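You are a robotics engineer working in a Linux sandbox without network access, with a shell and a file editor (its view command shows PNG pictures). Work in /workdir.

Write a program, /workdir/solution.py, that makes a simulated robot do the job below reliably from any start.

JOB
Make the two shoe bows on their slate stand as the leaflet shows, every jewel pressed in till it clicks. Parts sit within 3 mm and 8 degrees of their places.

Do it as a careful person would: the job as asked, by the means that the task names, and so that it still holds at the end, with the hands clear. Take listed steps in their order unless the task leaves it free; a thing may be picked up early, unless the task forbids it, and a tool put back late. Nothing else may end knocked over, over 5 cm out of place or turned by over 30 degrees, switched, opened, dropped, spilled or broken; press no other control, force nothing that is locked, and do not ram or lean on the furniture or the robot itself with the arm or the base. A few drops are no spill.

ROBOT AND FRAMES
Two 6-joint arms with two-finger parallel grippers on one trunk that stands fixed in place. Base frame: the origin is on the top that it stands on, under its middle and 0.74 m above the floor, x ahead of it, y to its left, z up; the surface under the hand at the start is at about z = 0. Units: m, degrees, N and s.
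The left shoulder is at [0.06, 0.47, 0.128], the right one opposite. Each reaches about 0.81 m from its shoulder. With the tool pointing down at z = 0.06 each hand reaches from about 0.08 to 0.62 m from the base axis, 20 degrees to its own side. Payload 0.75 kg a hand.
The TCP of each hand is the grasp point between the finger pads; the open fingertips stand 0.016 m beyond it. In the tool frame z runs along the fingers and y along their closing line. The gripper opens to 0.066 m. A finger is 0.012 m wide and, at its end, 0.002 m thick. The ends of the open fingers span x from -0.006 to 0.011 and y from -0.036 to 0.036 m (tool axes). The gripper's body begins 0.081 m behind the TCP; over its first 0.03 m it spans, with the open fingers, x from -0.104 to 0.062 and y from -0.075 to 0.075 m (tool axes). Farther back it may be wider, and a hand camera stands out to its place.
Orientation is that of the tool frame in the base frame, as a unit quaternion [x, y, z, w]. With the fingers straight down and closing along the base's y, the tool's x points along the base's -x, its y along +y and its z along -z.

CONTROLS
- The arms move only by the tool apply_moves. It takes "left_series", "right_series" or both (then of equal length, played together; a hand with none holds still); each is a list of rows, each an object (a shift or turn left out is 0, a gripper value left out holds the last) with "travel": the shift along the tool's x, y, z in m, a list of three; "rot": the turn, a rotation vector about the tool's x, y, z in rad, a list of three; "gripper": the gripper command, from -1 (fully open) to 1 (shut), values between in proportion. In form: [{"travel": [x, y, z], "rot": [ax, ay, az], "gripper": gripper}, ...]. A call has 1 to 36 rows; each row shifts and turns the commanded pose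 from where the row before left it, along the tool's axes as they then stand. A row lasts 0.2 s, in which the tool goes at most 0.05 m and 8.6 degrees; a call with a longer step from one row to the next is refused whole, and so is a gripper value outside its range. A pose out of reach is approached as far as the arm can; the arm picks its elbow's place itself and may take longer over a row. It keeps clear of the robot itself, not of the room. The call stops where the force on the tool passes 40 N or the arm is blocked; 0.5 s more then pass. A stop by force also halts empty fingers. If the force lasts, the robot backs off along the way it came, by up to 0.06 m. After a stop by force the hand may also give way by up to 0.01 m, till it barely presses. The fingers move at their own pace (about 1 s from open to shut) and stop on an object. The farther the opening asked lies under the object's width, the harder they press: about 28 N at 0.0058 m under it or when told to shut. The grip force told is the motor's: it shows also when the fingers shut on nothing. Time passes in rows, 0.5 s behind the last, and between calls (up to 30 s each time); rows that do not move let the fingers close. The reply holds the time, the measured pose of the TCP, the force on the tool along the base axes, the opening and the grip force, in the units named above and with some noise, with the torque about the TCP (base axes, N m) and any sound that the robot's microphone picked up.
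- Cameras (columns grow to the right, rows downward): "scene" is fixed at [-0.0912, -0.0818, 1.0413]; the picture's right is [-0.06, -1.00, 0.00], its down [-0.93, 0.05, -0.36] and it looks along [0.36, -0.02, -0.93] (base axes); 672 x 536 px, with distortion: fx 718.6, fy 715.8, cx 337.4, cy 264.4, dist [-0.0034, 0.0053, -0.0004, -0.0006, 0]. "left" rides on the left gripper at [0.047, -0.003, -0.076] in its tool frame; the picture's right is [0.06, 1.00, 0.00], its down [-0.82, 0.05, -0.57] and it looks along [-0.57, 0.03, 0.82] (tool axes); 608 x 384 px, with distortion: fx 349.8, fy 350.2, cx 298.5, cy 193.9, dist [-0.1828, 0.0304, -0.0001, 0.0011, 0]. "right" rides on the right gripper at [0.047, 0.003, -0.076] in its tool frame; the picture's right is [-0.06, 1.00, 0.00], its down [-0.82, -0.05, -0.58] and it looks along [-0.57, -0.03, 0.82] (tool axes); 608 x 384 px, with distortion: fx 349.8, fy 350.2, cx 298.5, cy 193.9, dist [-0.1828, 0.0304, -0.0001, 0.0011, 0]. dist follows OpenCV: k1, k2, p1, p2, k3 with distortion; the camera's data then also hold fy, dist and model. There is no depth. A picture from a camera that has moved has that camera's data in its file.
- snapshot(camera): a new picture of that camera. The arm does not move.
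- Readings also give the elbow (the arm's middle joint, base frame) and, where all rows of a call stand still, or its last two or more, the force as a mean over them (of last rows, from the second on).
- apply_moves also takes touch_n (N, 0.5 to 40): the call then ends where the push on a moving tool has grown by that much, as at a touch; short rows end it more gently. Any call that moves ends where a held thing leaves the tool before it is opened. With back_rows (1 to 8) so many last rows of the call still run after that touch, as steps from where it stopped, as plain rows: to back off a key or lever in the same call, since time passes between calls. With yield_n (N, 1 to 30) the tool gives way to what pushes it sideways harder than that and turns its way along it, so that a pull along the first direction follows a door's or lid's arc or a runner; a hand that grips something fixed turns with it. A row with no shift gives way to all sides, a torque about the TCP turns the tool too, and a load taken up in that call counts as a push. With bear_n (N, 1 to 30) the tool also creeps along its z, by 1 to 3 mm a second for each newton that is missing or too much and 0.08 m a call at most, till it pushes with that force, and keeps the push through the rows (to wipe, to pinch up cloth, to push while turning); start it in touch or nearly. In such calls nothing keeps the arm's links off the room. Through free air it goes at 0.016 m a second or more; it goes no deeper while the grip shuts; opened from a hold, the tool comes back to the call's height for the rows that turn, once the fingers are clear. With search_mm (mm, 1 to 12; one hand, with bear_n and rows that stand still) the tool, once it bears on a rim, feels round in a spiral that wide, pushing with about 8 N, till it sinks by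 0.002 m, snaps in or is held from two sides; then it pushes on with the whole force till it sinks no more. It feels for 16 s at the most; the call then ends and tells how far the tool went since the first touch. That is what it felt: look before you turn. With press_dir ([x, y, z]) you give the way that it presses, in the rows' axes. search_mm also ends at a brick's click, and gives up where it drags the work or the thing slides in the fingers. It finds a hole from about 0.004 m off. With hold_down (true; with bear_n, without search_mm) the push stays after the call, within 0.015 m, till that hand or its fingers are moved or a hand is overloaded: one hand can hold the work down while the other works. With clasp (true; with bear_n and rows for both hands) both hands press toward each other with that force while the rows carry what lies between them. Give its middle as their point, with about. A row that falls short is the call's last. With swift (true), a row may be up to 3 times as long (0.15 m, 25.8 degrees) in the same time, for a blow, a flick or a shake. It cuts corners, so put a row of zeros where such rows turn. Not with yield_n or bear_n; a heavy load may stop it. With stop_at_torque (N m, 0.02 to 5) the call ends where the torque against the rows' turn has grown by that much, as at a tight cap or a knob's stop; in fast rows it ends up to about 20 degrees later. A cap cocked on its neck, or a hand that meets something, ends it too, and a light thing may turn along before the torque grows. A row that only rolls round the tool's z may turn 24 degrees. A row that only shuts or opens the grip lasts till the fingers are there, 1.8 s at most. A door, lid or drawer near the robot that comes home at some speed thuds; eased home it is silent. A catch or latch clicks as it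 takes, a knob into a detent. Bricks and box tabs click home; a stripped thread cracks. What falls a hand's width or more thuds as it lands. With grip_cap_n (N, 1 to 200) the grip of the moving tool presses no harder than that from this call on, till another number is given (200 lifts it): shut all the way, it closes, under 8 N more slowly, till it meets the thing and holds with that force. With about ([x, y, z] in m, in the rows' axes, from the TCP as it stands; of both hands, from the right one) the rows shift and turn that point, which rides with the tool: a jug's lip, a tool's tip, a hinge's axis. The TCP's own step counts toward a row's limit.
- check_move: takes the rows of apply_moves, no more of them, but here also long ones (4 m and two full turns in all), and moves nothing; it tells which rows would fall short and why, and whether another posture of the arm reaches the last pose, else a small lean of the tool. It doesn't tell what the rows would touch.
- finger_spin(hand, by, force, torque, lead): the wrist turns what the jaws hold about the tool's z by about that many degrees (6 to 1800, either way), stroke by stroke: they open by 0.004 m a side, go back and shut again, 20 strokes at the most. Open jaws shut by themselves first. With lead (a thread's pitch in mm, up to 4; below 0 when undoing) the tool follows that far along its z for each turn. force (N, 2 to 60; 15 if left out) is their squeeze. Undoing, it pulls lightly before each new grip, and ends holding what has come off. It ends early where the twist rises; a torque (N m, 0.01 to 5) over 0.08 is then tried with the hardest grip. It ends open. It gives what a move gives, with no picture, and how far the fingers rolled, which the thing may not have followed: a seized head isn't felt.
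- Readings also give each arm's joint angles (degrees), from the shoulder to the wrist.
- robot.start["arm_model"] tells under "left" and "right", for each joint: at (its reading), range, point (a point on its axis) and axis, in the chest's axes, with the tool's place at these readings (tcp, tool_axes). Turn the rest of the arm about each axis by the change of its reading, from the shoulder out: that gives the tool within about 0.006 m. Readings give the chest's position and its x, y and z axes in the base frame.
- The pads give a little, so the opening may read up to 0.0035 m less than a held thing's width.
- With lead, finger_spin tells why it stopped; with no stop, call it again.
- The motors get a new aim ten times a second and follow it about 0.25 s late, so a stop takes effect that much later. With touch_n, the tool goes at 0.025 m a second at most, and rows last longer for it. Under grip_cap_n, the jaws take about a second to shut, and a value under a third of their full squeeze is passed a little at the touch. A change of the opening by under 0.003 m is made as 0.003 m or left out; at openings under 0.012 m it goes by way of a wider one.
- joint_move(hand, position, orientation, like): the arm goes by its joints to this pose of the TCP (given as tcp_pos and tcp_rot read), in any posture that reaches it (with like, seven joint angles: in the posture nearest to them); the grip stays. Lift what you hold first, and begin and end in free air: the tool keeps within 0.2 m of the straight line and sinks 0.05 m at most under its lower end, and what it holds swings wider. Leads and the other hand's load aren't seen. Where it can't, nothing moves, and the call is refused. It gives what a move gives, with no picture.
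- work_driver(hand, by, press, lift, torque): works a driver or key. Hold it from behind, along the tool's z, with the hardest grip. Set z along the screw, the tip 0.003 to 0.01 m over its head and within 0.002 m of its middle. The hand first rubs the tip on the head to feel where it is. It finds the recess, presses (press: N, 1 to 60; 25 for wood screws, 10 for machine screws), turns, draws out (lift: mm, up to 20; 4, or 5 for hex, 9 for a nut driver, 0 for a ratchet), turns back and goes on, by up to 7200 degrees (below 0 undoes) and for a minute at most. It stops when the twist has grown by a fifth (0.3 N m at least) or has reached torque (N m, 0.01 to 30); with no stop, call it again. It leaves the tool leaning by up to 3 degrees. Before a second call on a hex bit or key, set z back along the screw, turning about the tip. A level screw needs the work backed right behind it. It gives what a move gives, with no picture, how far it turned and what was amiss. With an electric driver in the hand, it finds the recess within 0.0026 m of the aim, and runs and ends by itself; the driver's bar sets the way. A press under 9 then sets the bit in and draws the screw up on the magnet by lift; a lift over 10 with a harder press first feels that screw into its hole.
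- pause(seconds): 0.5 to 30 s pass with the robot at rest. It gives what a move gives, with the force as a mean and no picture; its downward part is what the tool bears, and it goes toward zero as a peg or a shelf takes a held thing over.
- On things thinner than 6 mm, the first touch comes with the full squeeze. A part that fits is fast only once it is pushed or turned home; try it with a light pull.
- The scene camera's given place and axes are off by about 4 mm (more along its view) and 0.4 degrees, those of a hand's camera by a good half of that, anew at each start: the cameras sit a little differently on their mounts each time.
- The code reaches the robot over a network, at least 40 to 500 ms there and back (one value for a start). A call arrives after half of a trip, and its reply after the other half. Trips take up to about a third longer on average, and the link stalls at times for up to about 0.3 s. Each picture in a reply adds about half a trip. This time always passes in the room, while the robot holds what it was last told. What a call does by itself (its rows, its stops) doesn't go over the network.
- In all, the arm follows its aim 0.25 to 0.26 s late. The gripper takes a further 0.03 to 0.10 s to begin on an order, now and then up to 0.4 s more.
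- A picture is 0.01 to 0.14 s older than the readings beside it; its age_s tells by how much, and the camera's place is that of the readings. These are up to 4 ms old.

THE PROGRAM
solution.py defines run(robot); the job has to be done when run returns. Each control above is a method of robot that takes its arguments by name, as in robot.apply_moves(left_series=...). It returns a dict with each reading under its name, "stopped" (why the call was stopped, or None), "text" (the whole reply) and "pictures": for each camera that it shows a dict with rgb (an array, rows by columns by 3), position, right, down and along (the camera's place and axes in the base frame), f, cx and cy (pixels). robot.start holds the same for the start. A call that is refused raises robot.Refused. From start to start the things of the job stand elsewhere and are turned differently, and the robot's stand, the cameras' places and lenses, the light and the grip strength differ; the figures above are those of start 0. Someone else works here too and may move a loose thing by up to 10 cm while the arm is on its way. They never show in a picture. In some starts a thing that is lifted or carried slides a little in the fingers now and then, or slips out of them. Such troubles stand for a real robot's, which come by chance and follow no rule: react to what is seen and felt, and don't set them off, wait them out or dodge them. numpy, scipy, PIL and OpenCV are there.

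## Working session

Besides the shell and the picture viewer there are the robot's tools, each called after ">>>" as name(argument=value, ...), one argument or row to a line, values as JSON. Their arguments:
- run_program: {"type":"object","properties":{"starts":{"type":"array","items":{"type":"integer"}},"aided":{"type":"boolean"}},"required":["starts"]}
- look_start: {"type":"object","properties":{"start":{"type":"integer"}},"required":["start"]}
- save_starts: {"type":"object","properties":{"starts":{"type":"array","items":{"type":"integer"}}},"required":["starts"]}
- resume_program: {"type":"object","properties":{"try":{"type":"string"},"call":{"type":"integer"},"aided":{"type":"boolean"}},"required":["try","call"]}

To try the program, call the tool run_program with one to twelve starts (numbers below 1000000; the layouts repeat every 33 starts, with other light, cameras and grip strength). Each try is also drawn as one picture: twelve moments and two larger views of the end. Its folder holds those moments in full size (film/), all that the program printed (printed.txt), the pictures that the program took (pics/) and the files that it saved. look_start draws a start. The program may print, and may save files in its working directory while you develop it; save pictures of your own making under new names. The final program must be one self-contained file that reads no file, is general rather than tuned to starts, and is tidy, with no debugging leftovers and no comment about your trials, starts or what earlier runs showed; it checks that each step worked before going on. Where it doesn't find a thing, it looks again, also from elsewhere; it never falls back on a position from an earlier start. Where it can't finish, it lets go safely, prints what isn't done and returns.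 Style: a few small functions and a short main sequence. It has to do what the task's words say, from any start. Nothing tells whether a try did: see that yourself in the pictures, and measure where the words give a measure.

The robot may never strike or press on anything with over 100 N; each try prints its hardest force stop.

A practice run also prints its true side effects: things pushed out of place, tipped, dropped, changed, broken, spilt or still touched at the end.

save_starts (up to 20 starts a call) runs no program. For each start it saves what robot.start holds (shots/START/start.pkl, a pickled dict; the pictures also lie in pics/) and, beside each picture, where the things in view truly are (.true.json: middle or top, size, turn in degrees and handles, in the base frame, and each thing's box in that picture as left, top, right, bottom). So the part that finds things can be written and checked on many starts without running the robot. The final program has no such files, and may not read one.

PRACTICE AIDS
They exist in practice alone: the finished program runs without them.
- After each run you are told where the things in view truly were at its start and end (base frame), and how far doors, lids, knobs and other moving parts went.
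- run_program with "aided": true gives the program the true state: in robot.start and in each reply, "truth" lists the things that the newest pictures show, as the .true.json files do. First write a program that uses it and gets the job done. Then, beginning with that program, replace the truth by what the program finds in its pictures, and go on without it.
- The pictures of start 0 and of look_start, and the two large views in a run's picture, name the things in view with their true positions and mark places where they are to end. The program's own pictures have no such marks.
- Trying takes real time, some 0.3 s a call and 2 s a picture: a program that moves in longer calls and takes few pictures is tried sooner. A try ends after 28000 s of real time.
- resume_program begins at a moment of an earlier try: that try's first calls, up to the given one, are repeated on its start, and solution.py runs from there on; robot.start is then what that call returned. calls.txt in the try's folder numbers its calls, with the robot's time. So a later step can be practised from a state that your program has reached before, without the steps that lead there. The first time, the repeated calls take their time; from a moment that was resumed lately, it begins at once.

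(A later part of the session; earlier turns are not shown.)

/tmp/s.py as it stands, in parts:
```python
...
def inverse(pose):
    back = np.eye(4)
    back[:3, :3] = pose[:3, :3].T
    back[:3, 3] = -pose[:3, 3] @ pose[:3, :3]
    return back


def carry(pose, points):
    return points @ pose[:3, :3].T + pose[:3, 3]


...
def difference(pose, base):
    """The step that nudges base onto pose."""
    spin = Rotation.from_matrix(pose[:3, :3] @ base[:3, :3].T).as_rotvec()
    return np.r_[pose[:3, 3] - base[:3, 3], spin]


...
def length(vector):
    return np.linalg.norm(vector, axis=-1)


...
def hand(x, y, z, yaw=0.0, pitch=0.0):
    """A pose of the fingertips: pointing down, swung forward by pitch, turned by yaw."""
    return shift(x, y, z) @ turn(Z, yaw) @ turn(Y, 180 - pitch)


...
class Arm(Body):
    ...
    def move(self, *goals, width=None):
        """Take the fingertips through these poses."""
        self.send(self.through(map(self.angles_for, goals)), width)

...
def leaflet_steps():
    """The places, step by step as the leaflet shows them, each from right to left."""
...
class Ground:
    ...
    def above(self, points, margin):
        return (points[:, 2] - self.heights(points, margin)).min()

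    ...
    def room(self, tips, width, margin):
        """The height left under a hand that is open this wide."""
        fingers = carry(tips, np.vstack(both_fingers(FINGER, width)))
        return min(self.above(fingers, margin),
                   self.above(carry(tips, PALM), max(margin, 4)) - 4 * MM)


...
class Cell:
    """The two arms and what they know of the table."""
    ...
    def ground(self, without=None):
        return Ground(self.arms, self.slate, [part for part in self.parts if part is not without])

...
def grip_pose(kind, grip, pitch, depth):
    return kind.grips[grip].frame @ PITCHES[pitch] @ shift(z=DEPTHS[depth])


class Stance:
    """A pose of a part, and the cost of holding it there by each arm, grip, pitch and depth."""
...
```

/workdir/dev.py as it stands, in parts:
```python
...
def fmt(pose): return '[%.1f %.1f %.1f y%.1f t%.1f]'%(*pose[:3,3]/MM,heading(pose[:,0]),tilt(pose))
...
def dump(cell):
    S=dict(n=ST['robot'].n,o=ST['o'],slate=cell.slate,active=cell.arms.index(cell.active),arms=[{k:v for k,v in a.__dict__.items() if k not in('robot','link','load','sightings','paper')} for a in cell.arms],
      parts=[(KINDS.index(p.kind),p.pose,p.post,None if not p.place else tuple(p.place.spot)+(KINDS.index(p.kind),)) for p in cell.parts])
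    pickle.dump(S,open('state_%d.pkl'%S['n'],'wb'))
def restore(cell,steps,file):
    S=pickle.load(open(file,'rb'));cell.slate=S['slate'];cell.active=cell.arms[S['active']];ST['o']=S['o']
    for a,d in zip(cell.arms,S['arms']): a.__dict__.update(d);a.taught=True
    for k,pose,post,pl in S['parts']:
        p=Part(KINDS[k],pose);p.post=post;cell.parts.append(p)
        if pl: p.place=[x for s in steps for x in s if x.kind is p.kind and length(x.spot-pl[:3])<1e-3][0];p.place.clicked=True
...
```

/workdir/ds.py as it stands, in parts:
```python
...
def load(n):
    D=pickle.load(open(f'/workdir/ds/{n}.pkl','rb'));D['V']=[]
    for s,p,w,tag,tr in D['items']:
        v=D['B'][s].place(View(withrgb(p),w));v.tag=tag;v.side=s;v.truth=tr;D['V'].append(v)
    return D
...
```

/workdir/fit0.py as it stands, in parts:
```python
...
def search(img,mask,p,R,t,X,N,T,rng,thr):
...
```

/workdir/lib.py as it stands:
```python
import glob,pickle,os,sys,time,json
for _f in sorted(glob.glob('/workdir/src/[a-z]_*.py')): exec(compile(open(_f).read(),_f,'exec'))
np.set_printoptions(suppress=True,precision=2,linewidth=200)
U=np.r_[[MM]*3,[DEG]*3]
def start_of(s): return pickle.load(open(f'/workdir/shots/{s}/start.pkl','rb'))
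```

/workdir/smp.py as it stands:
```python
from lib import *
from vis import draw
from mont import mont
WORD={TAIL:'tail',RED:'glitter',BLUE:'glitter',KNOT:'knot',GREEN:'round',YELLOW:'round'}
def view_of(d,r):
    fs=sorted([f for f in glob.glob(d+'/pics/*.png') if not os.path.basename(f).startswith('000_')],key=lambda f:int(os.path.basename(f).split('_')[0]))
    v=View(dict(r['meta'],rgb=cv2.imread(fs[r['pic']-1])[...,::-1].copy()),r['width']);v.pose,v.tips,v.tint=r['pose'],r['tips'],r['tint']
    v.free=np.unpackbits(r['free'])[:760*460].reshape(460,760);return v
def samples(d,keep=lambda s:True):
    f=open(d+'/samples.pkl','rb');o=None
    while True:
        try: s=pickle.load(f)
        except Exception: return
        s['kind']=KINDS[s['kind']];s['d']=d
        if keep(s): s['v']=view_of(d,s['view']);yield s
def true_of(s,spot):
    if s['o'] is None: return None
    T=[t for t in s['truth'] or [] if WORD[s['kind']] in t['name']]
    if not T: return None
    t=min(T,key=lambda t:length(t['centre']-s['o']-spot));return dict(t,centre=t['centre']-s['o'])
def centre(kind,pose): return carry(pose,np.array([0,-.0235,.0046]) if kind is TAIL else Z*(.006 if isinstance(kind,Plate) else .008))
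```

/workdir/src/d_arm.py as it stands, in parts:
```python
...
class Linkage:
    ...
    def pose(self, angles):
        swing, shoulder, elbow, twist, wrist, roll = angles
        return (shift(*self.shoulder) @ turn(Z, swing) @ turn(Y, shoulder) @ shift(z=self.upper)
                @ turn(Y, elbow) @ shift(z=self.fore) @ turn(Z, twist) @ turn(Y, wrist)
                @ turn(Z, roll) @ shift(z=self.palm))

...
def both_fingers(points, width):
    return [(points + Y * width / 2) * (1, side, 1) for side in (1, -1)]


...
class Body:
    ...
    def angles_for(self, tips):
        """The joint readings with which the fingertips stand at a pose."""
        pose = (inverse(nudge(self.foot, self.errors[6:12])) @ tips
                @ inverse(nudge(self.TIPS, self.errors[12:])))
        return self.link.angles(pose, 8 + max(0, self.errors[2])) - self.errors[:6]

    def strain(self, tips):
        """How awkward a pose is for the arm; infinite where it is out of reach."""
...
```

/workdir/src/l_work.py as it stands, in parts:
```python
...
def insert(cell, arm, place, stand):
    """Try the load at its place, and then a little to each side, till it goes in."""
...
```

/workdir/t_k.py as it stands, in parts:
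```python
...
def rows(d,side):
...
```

```bash
cd /workdir; grep -n -E "STOCK|TROUBLE|MOVE|plate|^      [a-z]" runs/025_start109/log.txt | grep -E "tail|STOCK|TROUBLE" | head -40 | cut -c1-200; cat lg.sh
```

```text
23: 42    plate tail [-185.5 180.8 0.4 y-153.8 t0.5] T[-195  201    5] y-154 t0
24: 42    plate tail [-9.1 -241.9 10.4 y-178.6 t0.4] T[ -10 -219   15] y-179 t0
34: 49 STOCK 27s missing [] 
35:      tail [-185.5 180.8 0.4 y-153.8 t0.5] 
36:      tail [-9.1 -241.9 10.4 y-178.6 t0.4] 
49: 49 MOVE tail [-9.1 -241.9 10.4 y-178.6 t0.4] right final [17.5 -83.0 22.0 y-90.0 t0.0] lean 0 -> 0 grip [-19.7 -32.7   2.5] 0.1s
97: 77 TROUBLE no way is seen to bring the tail to its place
130:138    plate tail [-184.7 180.1 4.8 y-153.7 t4.3] T[-195  201    5] y-154 t0
142:145 STOCK 42s missing [] 
143:      tail [-184.7 180.1 4.8 y-153.7 t4.3] 
156:145 TROUBLE no way is seen to bring the tail to its place
189:206    plate tail [-185.2 180.3 1.2 y-153.9 t0.5] T[-195  201    5] y-154 t0
199:213 STOCK 24s missing [] 
200:      tail [-185.2 180.3 1.2 y-153.9 t0.5] 
213:213 TROUBLE no way is seen to bring the tail to its place
246:274    plate tail [-185.1 180.5 0.9 y-153.9 t0.3] T[-195  201    5] y-154 t0
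258:281 STOCK 33s missing [] 
259:      tail [-185.1 180.5 0.9 y-153.9 t0.3] 
272:281 MOVE tail [-185.1 180.5 0.9 y-153.9 t0.3] left final [17.5 83.1 22.0 y-90.0 t0.0] lean 25 -> 25 grip [-19.86 -33.09   5.41] 2.4s
537:464 TROUBLE dropped on purpose
580:532 STOCK 7s missing [] 
607:543 TROUBLE dropped on purpose
650:611 STOCK 9s missing [] 
#!/bin/bash
# lg.sh dir from to
awk -v a=$2 -v b=$3 '$1+0>=a && $1+0<=b && $1 ~ /^[0-9]+$/' $1/log.txt | sed 's/  */ /g' | grep -v ' pic ' | cut -c1-150
```

```bash
cd /workdir; for s in 101 102 105 106 107 112; do echo == $s; grep -E "TROUBLE" runs/025_start$s/log.txt | cut -c1-90; done; for s in 101 102 103 104 105 106 107 109 110 112 113 114; do echo $s $(grep ANGLE runs/025_start$s/log.txt | awk '{print $3,$5,$(NF-1)}' | tr '\n' '|'); done
```

```text
== 101
191 TROUBLE the fingers did not close squarely on the knot jewel
294 TROUBLE dropped on purpose
== 102
 98 TROUBLE the blue bow is no longer where it was seen
200 TROUBLE the left arm stopped in row 8 (left hand): the held thing left the tool; the c
387 TROUBLE dropped on purpose
566 TROUBLE the fingers did not close squarely on the green jewel
687 TROUBLE dropped on purpose
== 105
272 TROUBLE dropped on purpose
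361 TROUBLE the right arm stopped in row 11 (right hand): the held thing left the tool; th
440 TROUBLE the green jewel does not show in the fingers
712 TROUBLE dropped on purpose
== 106
 49 TROUBLE the right arm fell short
147 TROUBLE the right arm stopped in row 9 (right hand): the held thing left the tool; the
609 TROUBLE dropped on purpose
721 TROUBLE dropped on purpose
== 107
102 TROUBLE the right arm stopped in row 18 (right hand): the held thing left the tool; th
199 TROUBLE the left arm stopped in row 10 (left hand): the held thing left the tool; the 
365 TROUBLE dropped on purpose
463 TROUBLE dropped on purpose
676 TROUBLE the green jewel does not go in
== 112
141 TROUBLE the right arm stopped in row 7 (right hand): the held thing left the tool; the
212 TROUBLE the fingers did not close squarely on the blue bow
278 TROUBLE the knot jewel is no longer where it was seen
430 TROUBLE dropped on purpose
101 blue 0.3 y-89|red 0.3 y-89|
102 blue -1.7 y-92|blue 2.1 y-88|blue 1.0 y-89|red -0.5 y90|
103 blue -1.2 y89|red 0.7 y-89|
104 blue -2.8 y87|blue 0.8 y91|red -0.2 y-89|
105 blue 2.8 y93|blue 0.2 y91|red 1.3 y-89|
106 blue -0.6 y-91|red -0.3 y-90|
107 blue -2.5 y-92|blue 2.1 y-88|blue 0.3 y-89|red -0.1 y-90|
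109 blue 0.4 y91|red -0.1 y91|
110 blue -3.5 y87|blue 2.1 y92|blue 2.0 y92|red -3.9 y-93|red -0.4 y-90|
112 blue -1.4 y-90|red -1.1 y90|
113 blue -0.1 y-90|red 2.4 y-88|red 1.1 y-89|
114 blue -1.4 y-91|red 0.0 y-90|
```

```bash
cd /workdir; ls runs/025_start109 | tr '\n' ' '; cat t_vw.py | head -30; python3 - <<'E'
import json,glob
for s in (10,):
    T={}
    for f in glob.glob(f'/workdir/shots/{s}/pics/*.true.json'):
        for t in json.load(open(f))['things']: T[tuple(t['centre'])]=t
    print([(t['name'],t['centre'],t.get('yaw')) for t in T.values() if 'tail' in t['name']])
E
grep -h "plate tail" runs/019_start10/log.txt
```

```text
before_138.pkl before_206.pkl before_274.pkl before_42.pkl before_525.pkl before_604.pkl calls.txt film film.png log.txt pics printed.txt samples.pkl solution.py state_145.pkl state_213.pkl state_281.pkl state_304.pkl state_337.pkl state_361.pkl state_389.pkl state_455.pkl state_49.pkl state_532.pkl state_611.pkl state_666.pkl state_697.pkl state_727.pkl state_757.pkl state_77.pkl state_783.pkl state_812.pkl state_847.pkl state_876.pkl tap.pkl views_138.pkl views_206.pkl views_274.pkl views_42.pkl views_525.pkl views_604.pkl """t_vw.py dir [n ...]: offline take_stock on dumped views"""
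import os,sys
d=os.path.abspath(sys.argv[1]);os.makedirs('/tmp/scratch%d'%os.getpid(),exist_ok=True);os.chdir('/tmp/scratch%d'%os.getpid());sys.path.insert(0,'/workdir')
from dev import *
from smp import view_of
class R: pass
r=R();r.start=pickle.load(open(d+'/tap.pkl','rb'));r.n=0;r.last=None;r.seen={};ST['robot']=r
N=list(map(int,sys.argv[2:])) or sorted(int(f.split('_')[-1][:-4]) for f in glob.glob(d+'/views_*.pkl'))
def setup(n):
    cell=Cell(r);steps=leaflet_steps();restore(cell,steps,d+'/before_%d.pkl'%n)
    D=pickle.load(open(d+'/views_%d.pkl'%n,'rb'));V=[view_of(d,x) for x in D['views']];r.last=D['truth'];return cell,V
if __name__=='__main__':
  for n in N:
    cell,V=setup(n);cu=[];sc=[];t0=time.process_time();jn=cell.jewel_near
    cell.close_ups=lambda spot:cu.append(spot) or V
    def near(k,v,s,t):
        x=jn(k,v,s,t)
        if t and x[0]>.5: sc.append('%.2f%s'%(x[0],'*' if err(x[1])<5 else '@%d,%d'%tuple(x[1].middle[:2]/MM)))
        elif t: sc.append('.')
        return x
    def err(p):
        k=p.kind;ce=carry(p.pose,np.array([0,-.0235,.0046]) if k is TAIL else Z*(.006 if isinstance(k,Plate) else .008))
        return min(length(t['centre']-ST['o']-ce) for t in r.last if WORD[k] in t['name'])/MM
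    cell.jewel_near=near;cell.take_stock(V)
    print(n,'missing',[k.name for k in cell.missing()],'bad',['%s %.0fmm'%(p.kind.name,err(p)) for p in cell.parts if err(p)>3],'|',*sc,'%.0fs'%(time.process_time()-t0),flush=True)
[('ribbon tail', [0.088, 0.121, 0.005], -154.0), ('ribbon tail', [0.274, -0.298, 0.015], -179.0)]
```

View /workdir/runs/025_start109/film.png

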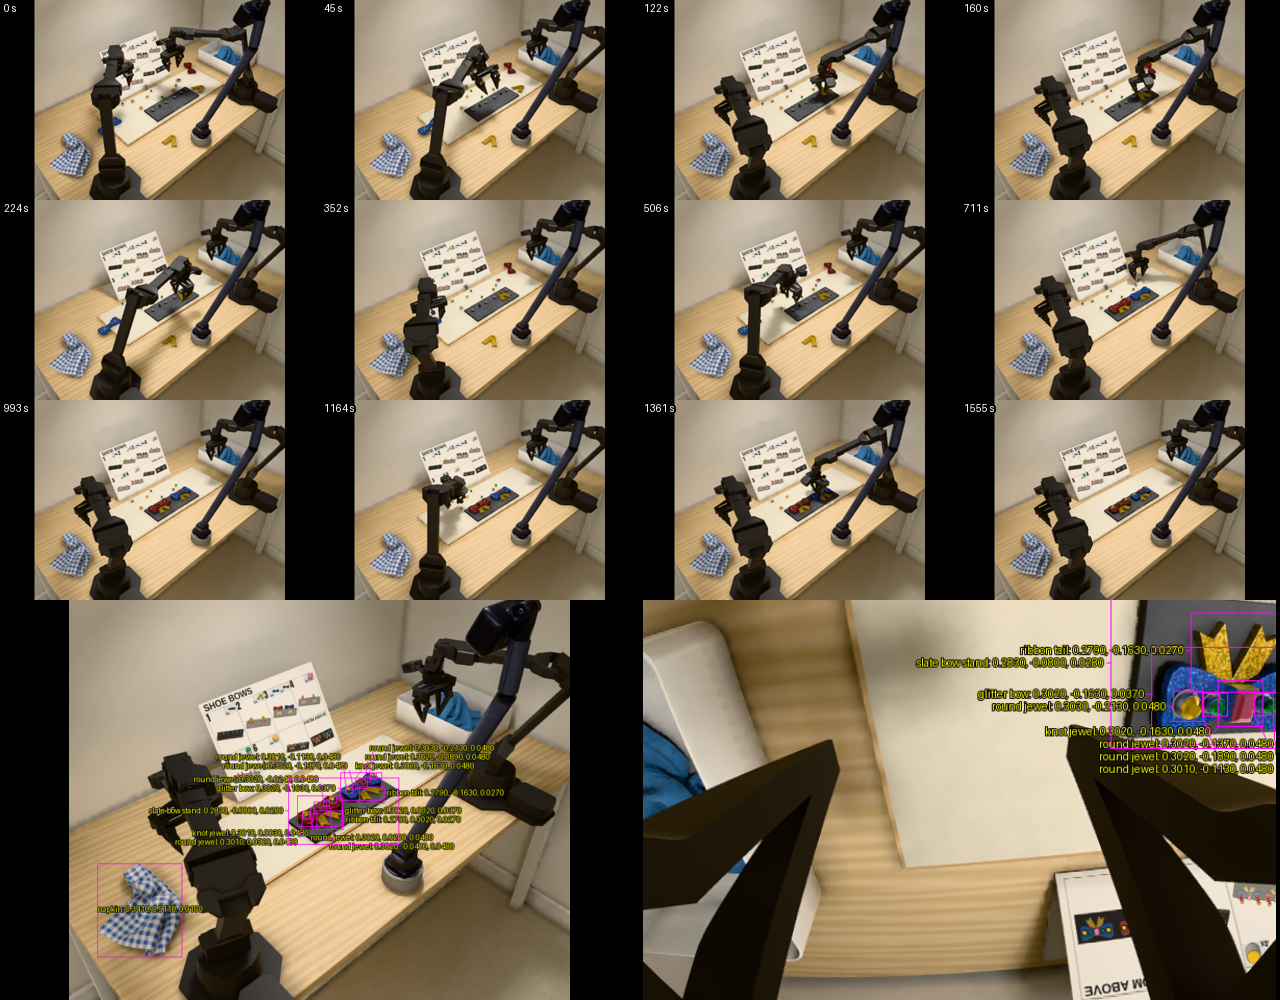

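```bash
cd /workdir; cat > t_109.py <<'E'
import os,sys
d=os.path.abspath(sys.argv[1]);os.chdir('/tmp/scratchc');sys.path.insert(0,'/workdir')
from dev import *
class R: pass
r=R();r.start=pickle.load(open(d+'/tap.pkl','rb'));r.n=0;r.last=None;r.seen={};ST['robot']=r
for n in sys.argv[2:]:
    cell=Cell(r);steps=leaflet_steps();restore(cell,steps,d+'/state_%s.pkl'%n)
    part=[p for p in cell.parts if p.kind is TAIL and not p.place][0];g=cell.ground(without=part)
    print(n,fmt(part.pose),'foot',[a.foot[:3,3]/MM for a in cell.arms],[a.errors[6:9]/MM for a in cell.arms],'shunned',[len(a.shunned) for a in cell.arms])
    for st in STYLES:
        s=Stance(cell.arms,TAIL,part.pose,g,st);print('  ',s.cost.min(axis=(2,3)).round(1).tolist())
    for grip in range(4):
        for pitch in range(-55,56,10):
            tips=part.pose@grip_pose(TAIL,grip,pitch//5%72,0)
            sts=[a.strain(tips) for a in cell.arms]
            if min(sts)<1e9 or pitch==5: print('    grip',grip,pitch,np.round(sts,1),'room %.1f'%(g.room(tips,.0375,1)/MM),'fingers %.1f'%(g.above(carry(tips,np.vstack(both_fingers(FINGER,.0375))),1)/MM),cell.arms[1].angles_for(tips).round())
E
python3 t_109.py runs/025_start109 77
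```

```text
77 [-185.5 180.8 0.4 y-153.8 t0.5] foot [array([-281.28,   89.11,    0.  ]), array([-281.28,   89.11,    0.  ])] [array([-0.67, -9.14,  0.83]), array([ 7.51, -6.81,  2.11])] shunned [0, 0]
   [[inf, inf, inf, inf], [inf, inf, inf, inf]]
   [[inf, inf, inf, inf], [inf, inf, inf, inf]]
   [[inf, inf, inf, inf], [inf, inf, inf, inf]]
   [[inf, inf, inf, inf], [inf, inf, inf, 15.5]]
    grip 0 -55 [1.3 0.1] room -985.8 fingers -3.0 [-75.  54.  73. -22. 101. -27.]
    grip 0 -45 [0.8 0.1] room -973.7 fingers -3.0 [-77.  48.  79. -19.  92. -28.]
    grip 0 -35 [0.4 0.1] room -962.5 fingers -2.8 [-79.  42.  85. -16.  83. -29.]
    grip 0 -25 [0.2 0. ] room -952.4 fingers -2.3 [-81.  36.  91. -12.  73. -32.]
    grip 0 -15 [0.3 0. ] room -943.6 fingers -1.6 [-84.  30.  97.  -7.  63. -37.]
    grip 0 -5 [2.9 0. ] room -936.5 fingers -0.7 [-88.  26. 103.  -0.  54. -44.]
    grip 0 5 [inf  0.] room -935.2 fingers -0.7 [-92.  22. 109.   9.  45. -55.]
    grip 0 15 [inf 0.2] room -935.2 fingers -1.6 [-97.  19. 114.  24.  39. -71.]
    grip 0 25 [inf 0.5] room -930.9 fingers -2.3 [-103.   18.  119.   43.   36.  -92.]
    grip 0 35 [inf 1.2] room -933.4 fingers -2.8 [-109.   19.  123.   63.   37. -116.]
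    grip 0 45 [inf 2.2] room -903.4 fingers -3.0 [-114.   22.  125.   79.   44. -136.]
    grip 0 55 [inf 3.2] room -880.7 fingers -3.0 [-119.   27.  127.   89.   53. -151.]
    grip 1 -55 [inf 2.3] room -34.7 fingers -3.0 [-119.   28.  127.   90.   52.   28.]
    grip 1 -45 [inf 1.8] room -898.2 fingers -3.0 [-115.   23.  126.   80.   43.   43.]
    grip 1 -35 [inf 1.1] room -936.3 fingers -2.8 [-109.   20.  123.   64.   36.   63.]
    grip 1 -25 [inf 0.5] room -933.0 fingers -2.3 [-104.   18.  120.   43.   35.   87.]
    grip 1 -15 [inf 0.2] room -936.5 fingers -1.6 [-98.  19. 115.  23.  38. 109.]
    grip 1 -5 [inf 0.3] room -934.0 fingers -0.7 [-93.  21. 110.   8.  45. 125.]
    grip 1 5 [3.5 0.5] room -936.0 fingers -0.7 [-88.  25. 104.  -1.  54. 136.]
    grip 1 15 [0.2 0.8] room -942.3 fingers -1.6 [-85.  30.  98.  -8.  63. 143.]
    grip 1 25 [0.2 1. ] room -950.3 fingers -2.3 [-81.  35.  92. -13.  73. 148.]
    grip 1 35 [0.4 1.1] room -959.6 fingers -2.8 [-79.  41.  86. -17.  83. 151.]
    grip 1 45 [0.8 1.2] room -970.2 fingers -3.0 [-77.  47.  80. -20.  92. 152.]
    grip 1 55 [1.4 1.3] room -981.7 fingers -3.0 [-75.  53.  74. -23. 101. 153.]
    grip 2 -55 [inf 0.3] room -1033.2 fingers -3.2 [-86.  58.  65.   6. 111.   1.]
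    grip 2 -45 [inf  0.] room -1008.9 fingers -3.2 [-86.  51.  73.   6. 100.   1.]
    grip 2 -35 [1.8 0. ] room -984.3 fingers -3.0 [-85.  44.  81.   6.  89.   1.]
    grip 2 -25 [inf  0.] room -960.2 fingers -2.5 [-85.  37.  89.   5.  78.   1.]
    grip 2 -15 [inf  0.] room -937.2 fingers -1.8 [-85.  31.  97.   5.  66.   1.]
    grip 2 -5 [inf  0.] room -916.1 fingers -0.9 [-85.  24. 105.   4.  54.   2.]
    grip 2 5 [inf  0.] room -901.7 fingers -1.0 [-84.  19. 114.   3.  42.   3.]
    grip 2 15 [inf  0.] room -889.2 fingers -1.9 [-84.  14. 122.   1.  28.   5.]
    grip 3 -45 [inf 9.2] room -11.2 fingers -3.2 [ -81.   13.  144. -161.   22.  -10.]
    grip 3 5 [inf inf] room -912.1 fingers -0.9 [ -84.   24.  106.    4.   55. -177.]
    grip 3 15 [0.1 inf] room -925.0 fingers -1.8 [ -85.   30.   98.    4.   67. -178.]
    grip 3 25 [ 0. inf] room -940.1 fingers -2.5 [ -85.   36.   90.    5.   78. -179.]
    grip 3 35 [0.1 inf] room -959.8 fingers -3.0 [ -85.   43.   82.    5.   90. -179.]
```

```bash
cd /workdir; cat > solution.py <<'E'
import sys; sys.path.insert(0,'/workdir')
from lib import *
def run(robot):
    arm=Arm(robot,'left');arm.foot=np.eye(4);out=[]
    arm.move(hand(.2,.2,.12))
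    for phi,yaw,pitch in product((0,30,55,80),range(-180,180,30),(-30,0,30)):
        u=np.array([math.cos(phi*DEG),math.sin(phi*DEG)])
        poses=[hand(*u*r,.0,yaw,pitch) for r in np.arange(.22,.049,-.005)]
        ok=[arm.strain(p)<math.inf for p in poses]
        if not ok[0] or not ok[10]: continue
        cur=arm.aim;rows=[]
        for p in poses:
            aim=arm.link.pose(arm.angles_for(p));step=difference(inverse(cur)@aim,np.eye(4));cur=aim
            rows.append({'travel':step[:3].round(5).tolist(),'rot':step[3:].round(4).tolist()})
        try: r=robot.check_move(left_series=rows);t=r['text']
        except robot.Refused as e: t='REFUSED '+str(e)
        out.append((phi,yaw,pitch,poses,ok,t))
    pickle.dump(out,open('probe.pkl','wb'));print(len(out))
    for o in out[:3]: print(o[:3],o[-1][:600])
E
```

```text
(no output)
```

>>> run_program(
  starts=[10],
  aided=true,
)

```text
start 10: the program ran to its end; ended at 9 s after 125 calls; force stops 0; side effects: none; picture: runs/026_start10/film.png
truly, at the start (base frame, m): ribbon tail middle [0.088, 0.121, 0.005], turned -154.0 degrees; glitter bow middle [0.473, -0.428, 0.016], turned 149.0 degrees; ribbon tail middle [0.274, -0.298, 0.015], turned -179.0 degrees; glitter bow middle [0.371, 0.29, 0.016], turned 101.0 degrees; knot jewel middle [0.509, -0.066, 0.014], turned -90.0 degrees; knot jewel middle [0.419, -0.264, 0.018], turned -179.0 degrees; round jewel middle [0.363, -0.07, 0.018], turned -46.0 degrees; round jewel middle [0.467, 0.139, 0.018], turned 170.0 degrees; round jewel middle [0.39, -0.213, 0.018], turned -14.0 degrees; round jewel middle [0.45, -0.061, 0.018], turned -89.0 degrees; round jewel middle [0.423, -0.008, 0.018], turned 18.0 degrees; round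 jewel middle [0.37, -0.171, 0.018], turned -104.0 degrees; round jewel middle [0.452, 0.08, 0.018], turned 151.0 degrees; round jewel middle [0.37, 0.082, 0.018], turned -46.0 degrees; slate bow stand middle [0.283, -0.08, 0.028], turned -90.0 degrees; bow project board middle [0.345, -0.08, 0.005], turned -90.0 degrees
truly, at the end (base frame, m): ribbon tail middle [0.088, 0.121, 0.005], turned -154.0 degrees; glitter bow middle [0.473, -0.428, 0.016], turned 149.0 degrees; ribbon tail middle [0.274, -0.298, 0.015], turned -179.0 degrees; glitter bow middle [0.371, 0.29, 0.016], turned 101.0 degrees; knot jewel middle [0.509, -0.066, 0.014], turned -90.0 degrees; knot jewel middle [0.419, -0.264, 0.018], turned -179.0 degrees; round jewel middle [0.363, -0.07, 0.018], turned -46.0 degrees; round jewel middle [0.467, 0.139, 0.018], turned 170.0 degrees; round jewel middle [0.39, -0.213, 0.018], turned -14.0 degrees; round jewel middle [0.45, -0.061, 0.018], turned -89.0 degrees; round jewel middle [0.423, -0.008, 0.018], turned 18.0 degrees; round jewel middle [0.37, -0.171, 0.018], turned -104.0 degrees; round jewel middle [0.452, 0.08, 0.018], turned 151.0 degrees; round jewel middle [0.37, 0.082, 0.018], turned -46.0 degrees; slate bow stand middle [0.283, -0.08, 0.028], turned -90.0 degrees; bow project board middle [0.345, -0.08, 0.005], turned -90.0 degrees
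124
(0, -180, -30) left hand would fall short: row 1, 2, 3, 4, 5, 6, 7, 8, 9, 10, 11, 12, 13, 14, 15, 16, 17, 18, 19, 20, 21, 22, 23, 24, 25, 26, 27, 28, 29, 30, 31, 32, 33, 34, 35 (row 1: joint 6 at its end (1 is at the shoulder); short by 0.113 m and 86.0 degrees; no clear posture reaches the last pose from here)
(0, -180, 0) left hand would fall short: row 1, 2, 3, 4, 5, 6, 7, 8, 9, 10, 11, 12, 13, 14, 15, 16, 17, 18, 19, 20, 21, 22, 23, 24, 25, 26, 27, 28, 29, 30, 31, 32, 33, 34, 35 (row 1: joint 6 at its end (1 is at the shoulder); short by 0.095 m and 74.0 degrees; no clear posture reaches the last pose from here; it does with the tool turned by [-21.0, 21.0, 0.0] degrees about the base axes)
(0, -180, 30) left hand would fall short: row 1, 2, 3, 4, 5, 6, 7, 8, 9, 10, 11, 12, 13, 14, 15, 16, 17, 18, 19, 20, 21, 22, 23, 24, 25, 26, 27, 28, 29, 30, 31, 32, 33, 34, 35 (row 1: joint 6 at its end (1 is at the shoulder); short by 0.082 m and 63.0 degrees; another posture of the arm reaches the last pose)
```

```bash
cd /workdir; cat > t_probe.py <<'E'
from lib import *
import re
out=pickle.load(open('runs/026_start10/probe.pkl','rb'))
for phi,yaw,pitch,poses,ok,t in out:
    m=re.search(r'row ([\d, ]+) \(row \d+: ([^;]*);',t)
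    if not m: print(phi,yaw,pitch,'all ok',t[:60]);continue
    k=int(m.group(1).split(',')[0])-1
    if k==0: continue
    p=poses[k];pts=carry(p,np.vstack([PALM,*both_fingers(FINGER,.066)]));d=length(pts[:,:2]);i=d.argmin()
    print(phi,yaw,pitch,'r %.0f'%(length(p[:2,3])/MM),'nearest %.0f'%(d[i]/MM),'at',(np.vstack([PALM,*both_fingers(FINGER,.066)])[i]/MM).round(),'z %.0f'%(pts[i,2]/MM),m.group(2)[:50],ok[k])
E
python3 t_probe.py | sort -k7,7n | awk 'NR%1==0' | cut -c1-130 | head -110
```

```text
0 0 -30 all ok every row is in reach
30 -150 30 all ok every row is in reach
30 30 -30 all ok every row is in reach
55 -120 30 all ok every row is in reach
55 30 -30 all ok every row is in reach
55 60 -30 all ok every row is in reach
0 -120 30 r 85 nearest 2 at [-107.  -75.  -97.] z 138 the arm would meet the robot's body True
30 -90 30 r 85 nearest 2 at [-107.  -75.  -97.] z 138 the arm would meet the robot's body False
80 30 0 r 95 nearest 2 at [  62.  -75. -130.] z 130 the arm would meet the robot's body True
0 -30 0 r 70 nearest 3 at [  62.  -38. -130.] z 130 the arm would meet the robot's body True
0 30 0 r 70 nearest 3 at [  62.   37. -130.] z 130 the arm would meet the robot's body True
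30 0 0 r 70 nearest 3 at [  62.  -38. -130.] z 130 the arm would meet the robot's body True
30 60 0 r 75 nearest 3 at [  62.   37. -130.] z 130 the arm would meet the robot's body True
0 -30 30 r 115 nearest 4 at [ -14.  -55. -216.] z 194 the arm would meet the robot's body True
0 30 30 r 115 nearest 4 at [ -14.   55. -216.] z 194 the arm would meet the robot's body True
30 0 30 r 115 nearest 4 at [ -14.  -55. -216.] z 194 the arm would meet the robot's body True
80 -150 0 r 100 nearest 4 at [-61.  75. -97.] z 97 the arm would meet the robot's body True
55 -150 -30 r 170 nearest 5 at [-107.   75. -130.] z 59 the arm would meet the robot's body True
55 0 0 r 95 nearest 5 at [ 59. -75. -97.] z 97 the arm would meet the robot's body True
55 30 30 r 115 nearest 5 at [ 59. -47. -97.] z 55 the arm would meet the robot's body True
55 -90 -30 r 135 nearest 6 at [ -47.  -75. -130.] z 89 the arm would meet the robot's body True
0 0 0 r 75 nearest 7 at [ 68.   0. -85.] z 85 the arm would meet the robot's body True
30 60 30 r 120 nearest 7 at [ 59.  66. -97.] z 55 the arm would meet the robot's body True
55 -150 0 r 110 nearest 7 at [-107.   47.  -97.] z 97 the arm would meet the robot's body True
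55 -150 30 r 50 nearest 7 at [-107.   28.  -97.] z 138 the arm would meet the robot's body True
55 -60 30 r 90 nearest 7 at [-98. -75. -97.] z 133 the arm would meet the robot's body True
0 -150 30 r 60 nearest 8 at [-107.  -28.  -97.] z 138 the arm would meet the robot's body True
0 -60 0 r 95 nearest 8 at [ 50. -75. -97.] z 97 the arm would meet the robot's body True
0 60 0 r 95 nearest 8 at [ 50.  75. -97.] z 97 the arm would meet the robot's body True
30 -120 30 r 60 nearest 8 at [-107.  -28.  -97.] z 138 the arm would meet the robot's body True
55 30 0 r 75 nearest 8 at [  62.  -38. -130.] z 130 the arm would meet the robot's body True
80 -120 30 r 50 nearest 8 at [-107.    9.  -97.] z 138 the arm would meet the robot's body True
80 60 30 r 130 nearest 8 at [  62.  -38. -130.] z 82 the arm would meet the robot's body True
80 -150 30 r 75 nearest 9 at [-107.   66.  -97.] z 138 the arm would meet the robot's body True
80 60 0 r 80 nearest 9 at [ 68. -22. -85.] z 85 the arm would meet the robot's body True
80 -60 30 r 70 nearest 10 at [-107.  -47.  -97.] z 138 the arm would meet the robot's body True
0 -150 0 r 80 nearest 11 at [-60. -35. -97.] z 97 the arm would meet the robot's body True
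30 -120 -30 r 130 nearest 11 at [-79. -75. -97.] z 44 the arm would meet the robot's body True
30 -120 0 r 80 nearest 11 at [-60. -35. -97.] z 97 the arm would meet the robot's body True
55 60 30 r 130 nearest 11 at [  62.   13. -130.] z 82 the arm would meet the robot's body True
0 -120 0 r 100 nearest 12 at [ -47.  -75. -130.] z 130 the arm would meet the robot's body True
30 -30 0 r 100 nearest 12 at [  50.  -75. -130.] z 130 the arm would meet the robot's body True
30 30 0 r 80 nearest 12 at [ 68.   0. -85.] z 85 the arm would meet the robot's body True
30 90 0 r 100 nearest 12 at [  50.   75. -130.] z 130 the arm would meet the robot's body False
80 -60 -30 r 135 nearest 12 at [ -47.  -75. -130.] z 89 the arm would meet the robot's body True
0 -150 -30 r 125 nearest 13 at [ -47.  -75. -130.] z 89 the arm would meet the robot's body True
0 0 30 r 125 nearest 14 at [  62.  -12. -130.] z 82 the arm would meet the robot's body True
80 -60 0 r 95 nearest 14 at [ -71.  -75. -130.] z 130 the arm would meet the robot's body True
80 -120 0 r 130 nearest 15 at [-107.   47.  -97.] z 97 the arm would meet the robot's body True
80 -30 30 r 95 nearest 15 at [-98. -75. -97.] z 133 the arm would meet the robot's body True
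30 -150 0 r 120 nearest 16 at [-107.    9.  -97.] z 97 the arm would meet the robot's body True
80 -120 -30 r 185 nearest 16 at [-107.   62. -130.] z 59 the arm would meet the robot's body True
30 -90 0 r 105 nearest 17 at [ -47.  -75. -130.] z 130 the arm would meet the robot's body True
30 30 30 r 130 nearest 17 at [  62.   13. -130.] z 82 the arm would meet the robot's body True
80 -90 0 r 125 nearest 17 at [-107.  -28.  -97.] z 97 the arm would meet the robot's body True
55 -120 0 r 125 nearest 18 at [-107.   -9.  -97.] z 97 the arm would meet the robot's body True
55 60 0 r 85 nearest 18 at [ 68.  15. -85.] z 85 the arm would meet the robot's body True
55 -90 0 r 90 nearest 19 at [ -55.  -55. -216.] z 216 the arm would meet the robot's body True
55 -60 0 r 105 nearest 20 at [-42. -75. -97.] z 97 the arm would meet the robot's body True
0 -90 0 r 100 nearest 25 at [   2.  -75. -130.] z 130 the arm would meet the robot's body True
0 -90 30 r 100 nearest 25 at [ -71.  -75. -130.] z 148 the arm would meet the robot's body True
0 90 -30 r 100 nearest 25 at [ 59.  75. -97.] z 114 the arm would meet the robot's body True
0 90 0 r 100 nearest 25 at [   2.   75. -130.] z 130 the arm would meet the robot's body False
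30 -60 -30 r 100 nearest 25 at [ 59. -75. -97.] z 114 the arm would meet the robot's body True
30 -60 0 r 100 nearest 25 at [   2.  -75. -130.] z 130 the arm would meet the robot's body True
55 -30 -30 r 100 nearest 25 at [ 59. -75. -97.] z 114 the arm would meet the robot's body True
80 30 30 r 130 nearest 25 at [  26.  -75. -130.] z 100 the arm would meet the robot's body True
0 -30 -30 r 50 nearest 27 at [ 68. -22. -85.] z 108 the arm would meet the robot's body True
80 -150 -30 r 135 nearest 28 at [-42.  75. -97.] z 63 the arm would meet the robot's body True
80 0 -30 r 100 nearest 28 at [ 59. -75. -97.] z 114 the arm would meet the robot's body True
0 -120 -30 r 120 nearest 29 at [   2.  -75. -130.] z 113 the arm would meet the robot's body True
0 -60 30 r 120 nearest 29 at [ 13. -75. -97.] z 78 the arm would meet the robot's body True
0 60 30 r 120 nearest 29 at [ 13.  75. -97.] z 78 the arm would meet the robot's body True
30 -90 -30 r 120 nearest 29 at [   2.  -75. -130.] z 113 the arm would meet the robot's body True
80 -30 0 r 110 nearest 29 at [-42. -75. -97.] z 97 the arm would meet the robot's body True
80 0 0 r 105 nearest 29 at [ 13. -75. -97.] z 97 the arm would meet the robot's body True
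55 -30 0 r 105 nearest 30 at [ 13. -75. -97.] z 97 the arm would meet the robot's body True
55 -30 30 r 105 nearest 30 at [-42. -75. -97.] z 105 the arm would meet the robot's body True
80 60 -30 r 50 nearest 31 at [ 68. -15. -85.] z 108 the arm would meet the robot's body True
0 30 -30 r 55 nearest 32 at [ 68.  22. -85.] z 108 the arm would meet the robot's body True
30 0 -30 r 55 nearest 32 at [ 68. -22. -85.] z 108 the arm would meet the robot's body True
55 0 30 r 130 nearest 32 at [ 31. -75. -97.] z 68 the arm would meet the robot's body True
30 -30 30 r 125 nearest 33 at [ 13. -75. -97.] z 78 the arm would meet the robot's body True
80 -30 -30 r 115 nearest 33 at [ 13. -75. -97.] z 90 the arm would meet the robot's body True
55 -60 -30 r 120 nearest 34 at [ -6. -75. -97.] z 81 the arm would meet the robot's body True
80 0 30 r 110 nearest 34 at [ -47.  -75. -130.] z 136 the arm would meet the robot's body True
30 -30 -30 r 75 nearest 35 at [ 59. -66. -97.] z 114 the arm would meet the robot's body True
30 60 -30 r 60 nearest 36 at [ 68.  22. -85.] z 108 the arm would meet the robot's body True
0 60 -30 r 80 nearest 38 at [ 59.  66. -97.] z 114 the arm would meet the robot's body True
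30 -150 -30 r 195 nearest 39 at [-107.   12. -130.] z 59 the arm would meet the robot's body True
80 -90 -30 r 200 nearest 39 at [-107.  -37. -130.] z 59 the arm would meet the robot's body True
55 0 -30 r 75 nearest 41 at [ 59. -66. -97.] z 114 the arm would meet the robot's body True
55 -120 -30 r 200 nearest 42 at [-107.  -13. -130.] z 59 the arm would meet the robot's body True
80 30 -30 r 75 nearest 46 at [ 59. -66. -97.] z 114 the arm would meet the robot's body True
```

```bash
cd /workdir && ls && ls src && wc -l src/* && cat src/h_ground.py
```

```text
__pycache__
build.sh
cal0.pkl
cal0.py
cal1.pkl
cal2.pkl
dev.py
ds
ds.py
ed.py
ev.sh
exp.py
fit0.py
fit1.py
fit2.py
geo.py
lg.sh
lib.py
lint.py
main_dev.py
mont.py
pics
plot.py
rp.py
runs
shots
smp.py
sol_021.py
solution.py
src
start0
sv.py
t1.py
t2.py
t_109.py
t_14.py
t_18.py
t_19.py
t_20.py
t_21.py
t_b.py
t_b2.py
t_b3.py
t_bias.py
t_c.py
t_cal.py
t_cal2.py
t_cal3.py
t_cal4.py
t_cal5.py
t_cb.py
t_cov.py
t_cov2.py
t_edge.py
t_f.py
t_fin.py
t_finger.py
t_fs.py
t_h.py
t_j.py
t_k.py
t_k2.py
t_k3.py
t_l.py
t_leaf.py
t_leaf2.py
t_m.py
t_mos.py
t_nm.py
t_o.py
t_odd.py
t_p.py
t_pl.py
t_post.py
t_probe.py
t_r.py
t_s.py
t_same.py
t_st.py
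t_v.py
t_vw.py
t_x.py
tap.py
v
vis.py
a_geometry.py
b_view.py
c_stage.py
d_arm.py
e_motion.py
f_kinds.py
g_jewels.py
h_ground.py
head.txt
i_find.py
j_cell.py
k_plan.py
l_work.py
m_job.py
z_main.py
  124 src/a_geometry.py
  159 src/b_view.py
   49 src/c_stage.py
  219 src/d_arm.py
  183 src/e_motion.py
  179 src/f_kinds.py
   99 src/g_jewels.py
   63 src/h_ground.py
    5 src/head.txt
  122 src/i_find.py
  209 src/j_cell.py
  130 src/k_plan.py
  329 src/l_work.py
  117 src/m_job.py
   25 src/z_main.py
 2012 total
# ------------------------------------------------------------- keeping clear

def section(depth, back, front, inner, outer, spacing):
    corners = flat([(back, inner), (front, inner), (front, outer), (back, outer)], -depth)
    return np.vstack([corners, along(corners, spacing * MM)[0]])


FINGER = np.vstack([section(0, -6, 6, 0, 2.5, 3), section(5, -7, 6.5, 0, 4, 3),
                    section(10, -9, 7.5, 0, 6, 3), section(18, -12, 9, 0.5, 9.5, 4),
                    section(30, -16, 11, 1.5, 15, 5), section(48, -22, 20, 3, 24, 8)])
PALM = np.vstack([section(70, -30, 25, -60, 60, 20), section(85, 30, 68, -22, 22, 15),
                  section(97, -107, 59, -75, 75, 18), section(97, -60, 20, -35, 35, 25),
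                  section(130, -107, 62, -75, 75, 25), section(216, -55, 55, -55, 55, 30)])


class Ground:
    """A map of the heights that the hands have to stay above."""

    CELL, CORNER, SHAPE = 2 * MM, np.array([-0.42, -0.8]), (450, 800)

    def __init__(self, arms, slate, parts):
        x, y = np.indices(self.SHAPE) * self.CELL + self.CORNER[:, None, None]
        self.height = np.clip((x - LEAFLET_FOOT) * LEAFLET_SLOPE, 0, 0.23) * (abs(y) < LEAFLET_HALF)
        self.height[abs(y) > 0.47] = 0.118
        shoulders = [carry(arm.foot, arm.link.shoulder) for arm in arms]
        columns = [(spot, *size) for size in ((0.102, 0.02), (0.08, 0.2)) for spot in shoulders]
        for spot, radius, top in columns + [(arms[0].foot[:3, 3], 0.075, 1)]:
            self.height[np.hypot(x - spot[0], y - spot[1]) < radius] = top
        self.height, self.grown = np.float32(self.height), {}
        self.add_top(BOARD)
        for top in [SLATE] + PEGS + POSTS:
            self.add_top(carry(slate, top))
        for cloud in (part.cloud for part in parts):
            np.maximum.at(self.height, self.cells(cloud), cloud[:, 2])

    def cells(self, points):
        cells = np.rint((points[:, :2] - self.CORNER) / self.CELL).astype(int)
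        return tuple(np.clip(cells, 0, np.subtract(self.SHAPE, 1)).T)

    def add_top(self, corners):
        cv2.fillPoly(self.height, [np.int32(self.cells(corners)[::-1]).T.copy()], corners[0, 2])

    def heights(self, points, margin):
        """The height of whatever lies within a margin (in cells) of the points."""
        if margin not in self.grown:
            disc = cv2.getStructuringElement(cv2.MORPH_ELLIPSE, (2 * margin + 1,) * 2)
            self.grown[margin] = cv2.dilate(self.height, disc)
        return self.grown[margin][self.cells(points)]

    def above(self, points, margin):
        return (points[:, 2] - self.heights(points, margin)).min()

    def sunk(self, points):
        """How deep the points lie in the ground, on average."""
        return (self.heights(points, 0) - points[:, 2]).clip(0).mean()

    def room(self, tips, width, margin):
        """The height left under a hand that is open this wide."""
        fingers = carry(tips, np.vstack(both_fingers(FINGER, width)))
        return min(self.above(fingers, margin),
                   self.above(carry(tips, PALM), max(margin, 4)) - 4 * MM)
```

```bash
cd /workdir && cat t_109.py && cat t_probe.py | head -80
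```

```text
import os,sys
d=os.path.abspath(sys.argv[1]);os.chdir('/tmp/scratchc');sys.path.insert(0,'/workdir')
from dev import *
class R: pass
r=R();r.start=pickle.load(open(d+'/tap.pkl','rb'));r.n=0;r.last=None;r.seen={};ST['robot']=r
for n in sys.argv[2:]:
    cell=Cell(r);steps=leaflet_steps();restore(cell,steps,d+'/state_%s.pkl'%n)
    part=[p for p in cell.parts if p.kind is TAIL and not p.place][0];g=cell.ground(without=part)
    print(n,fmt(part.pose),'foot',[a.foot[:3,3]/MM for a in cell.arms],[a.errors[6:9]/MM for a in cell.arms],'shunned',[len(a.shunned) for a in cell.arms])
    for st in STYLES:
        s=Stance(cell.arms,TAIL,part.pose,g,st);print('  ',s.cost.min(axis=(2,3)).round(1).tolist())
    for grip in range(4):
        for pitch in range(-55,56,10):
            tips=part.pose@grip_pose(TAIL,grip,pitch//5%72,0)
            sts=[a.strain(tips) for a in cell.arms]
            if min(sts)<1e9 or pitch==5: print('    grip',grip,pitch,np.round(sts,1),'room %.1f'%(g.room(tips,.0375,1)/MM),'fingers %.1f'%(g.above(carry(tips,np.vstack(both_fingers(FINGER,.0375))),1)/MM),cell.arms[1].angles_for(tips).round())
from lib import *
import re
out=pickle.load(open('runs/026_start10/probe.pkl','rb'))
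for phi,yaw,pitch,poses,ok,t in out:
    m=re.search(r'row ([\d, ]+) \(row \d+: ([^;]*);',t)
    if not m: print(phi,yaw,pitch,'all ok',t[:60]);continue
    k=int(m.group(1).split(',')[0])-1
    if k==0: continue
    p=poses[k];pts=carry(p,np.vstack([PALM,*both_fingers(FINGER,.066)]));d=length(pts[:,:2]);i=d.argmin()
    print(phi,yaw,pitch,'r %.0f'%(length(p[:2,3])/MM),'nearest %.0f'%(d[i]/MM),'at',(np.vstack([PALM,*both_fingers(FINGER,.066)])[i]/MM).round(),'z %.0f'%(pts[i,2]/MM),m.group(2)[:50],ok[k])
```

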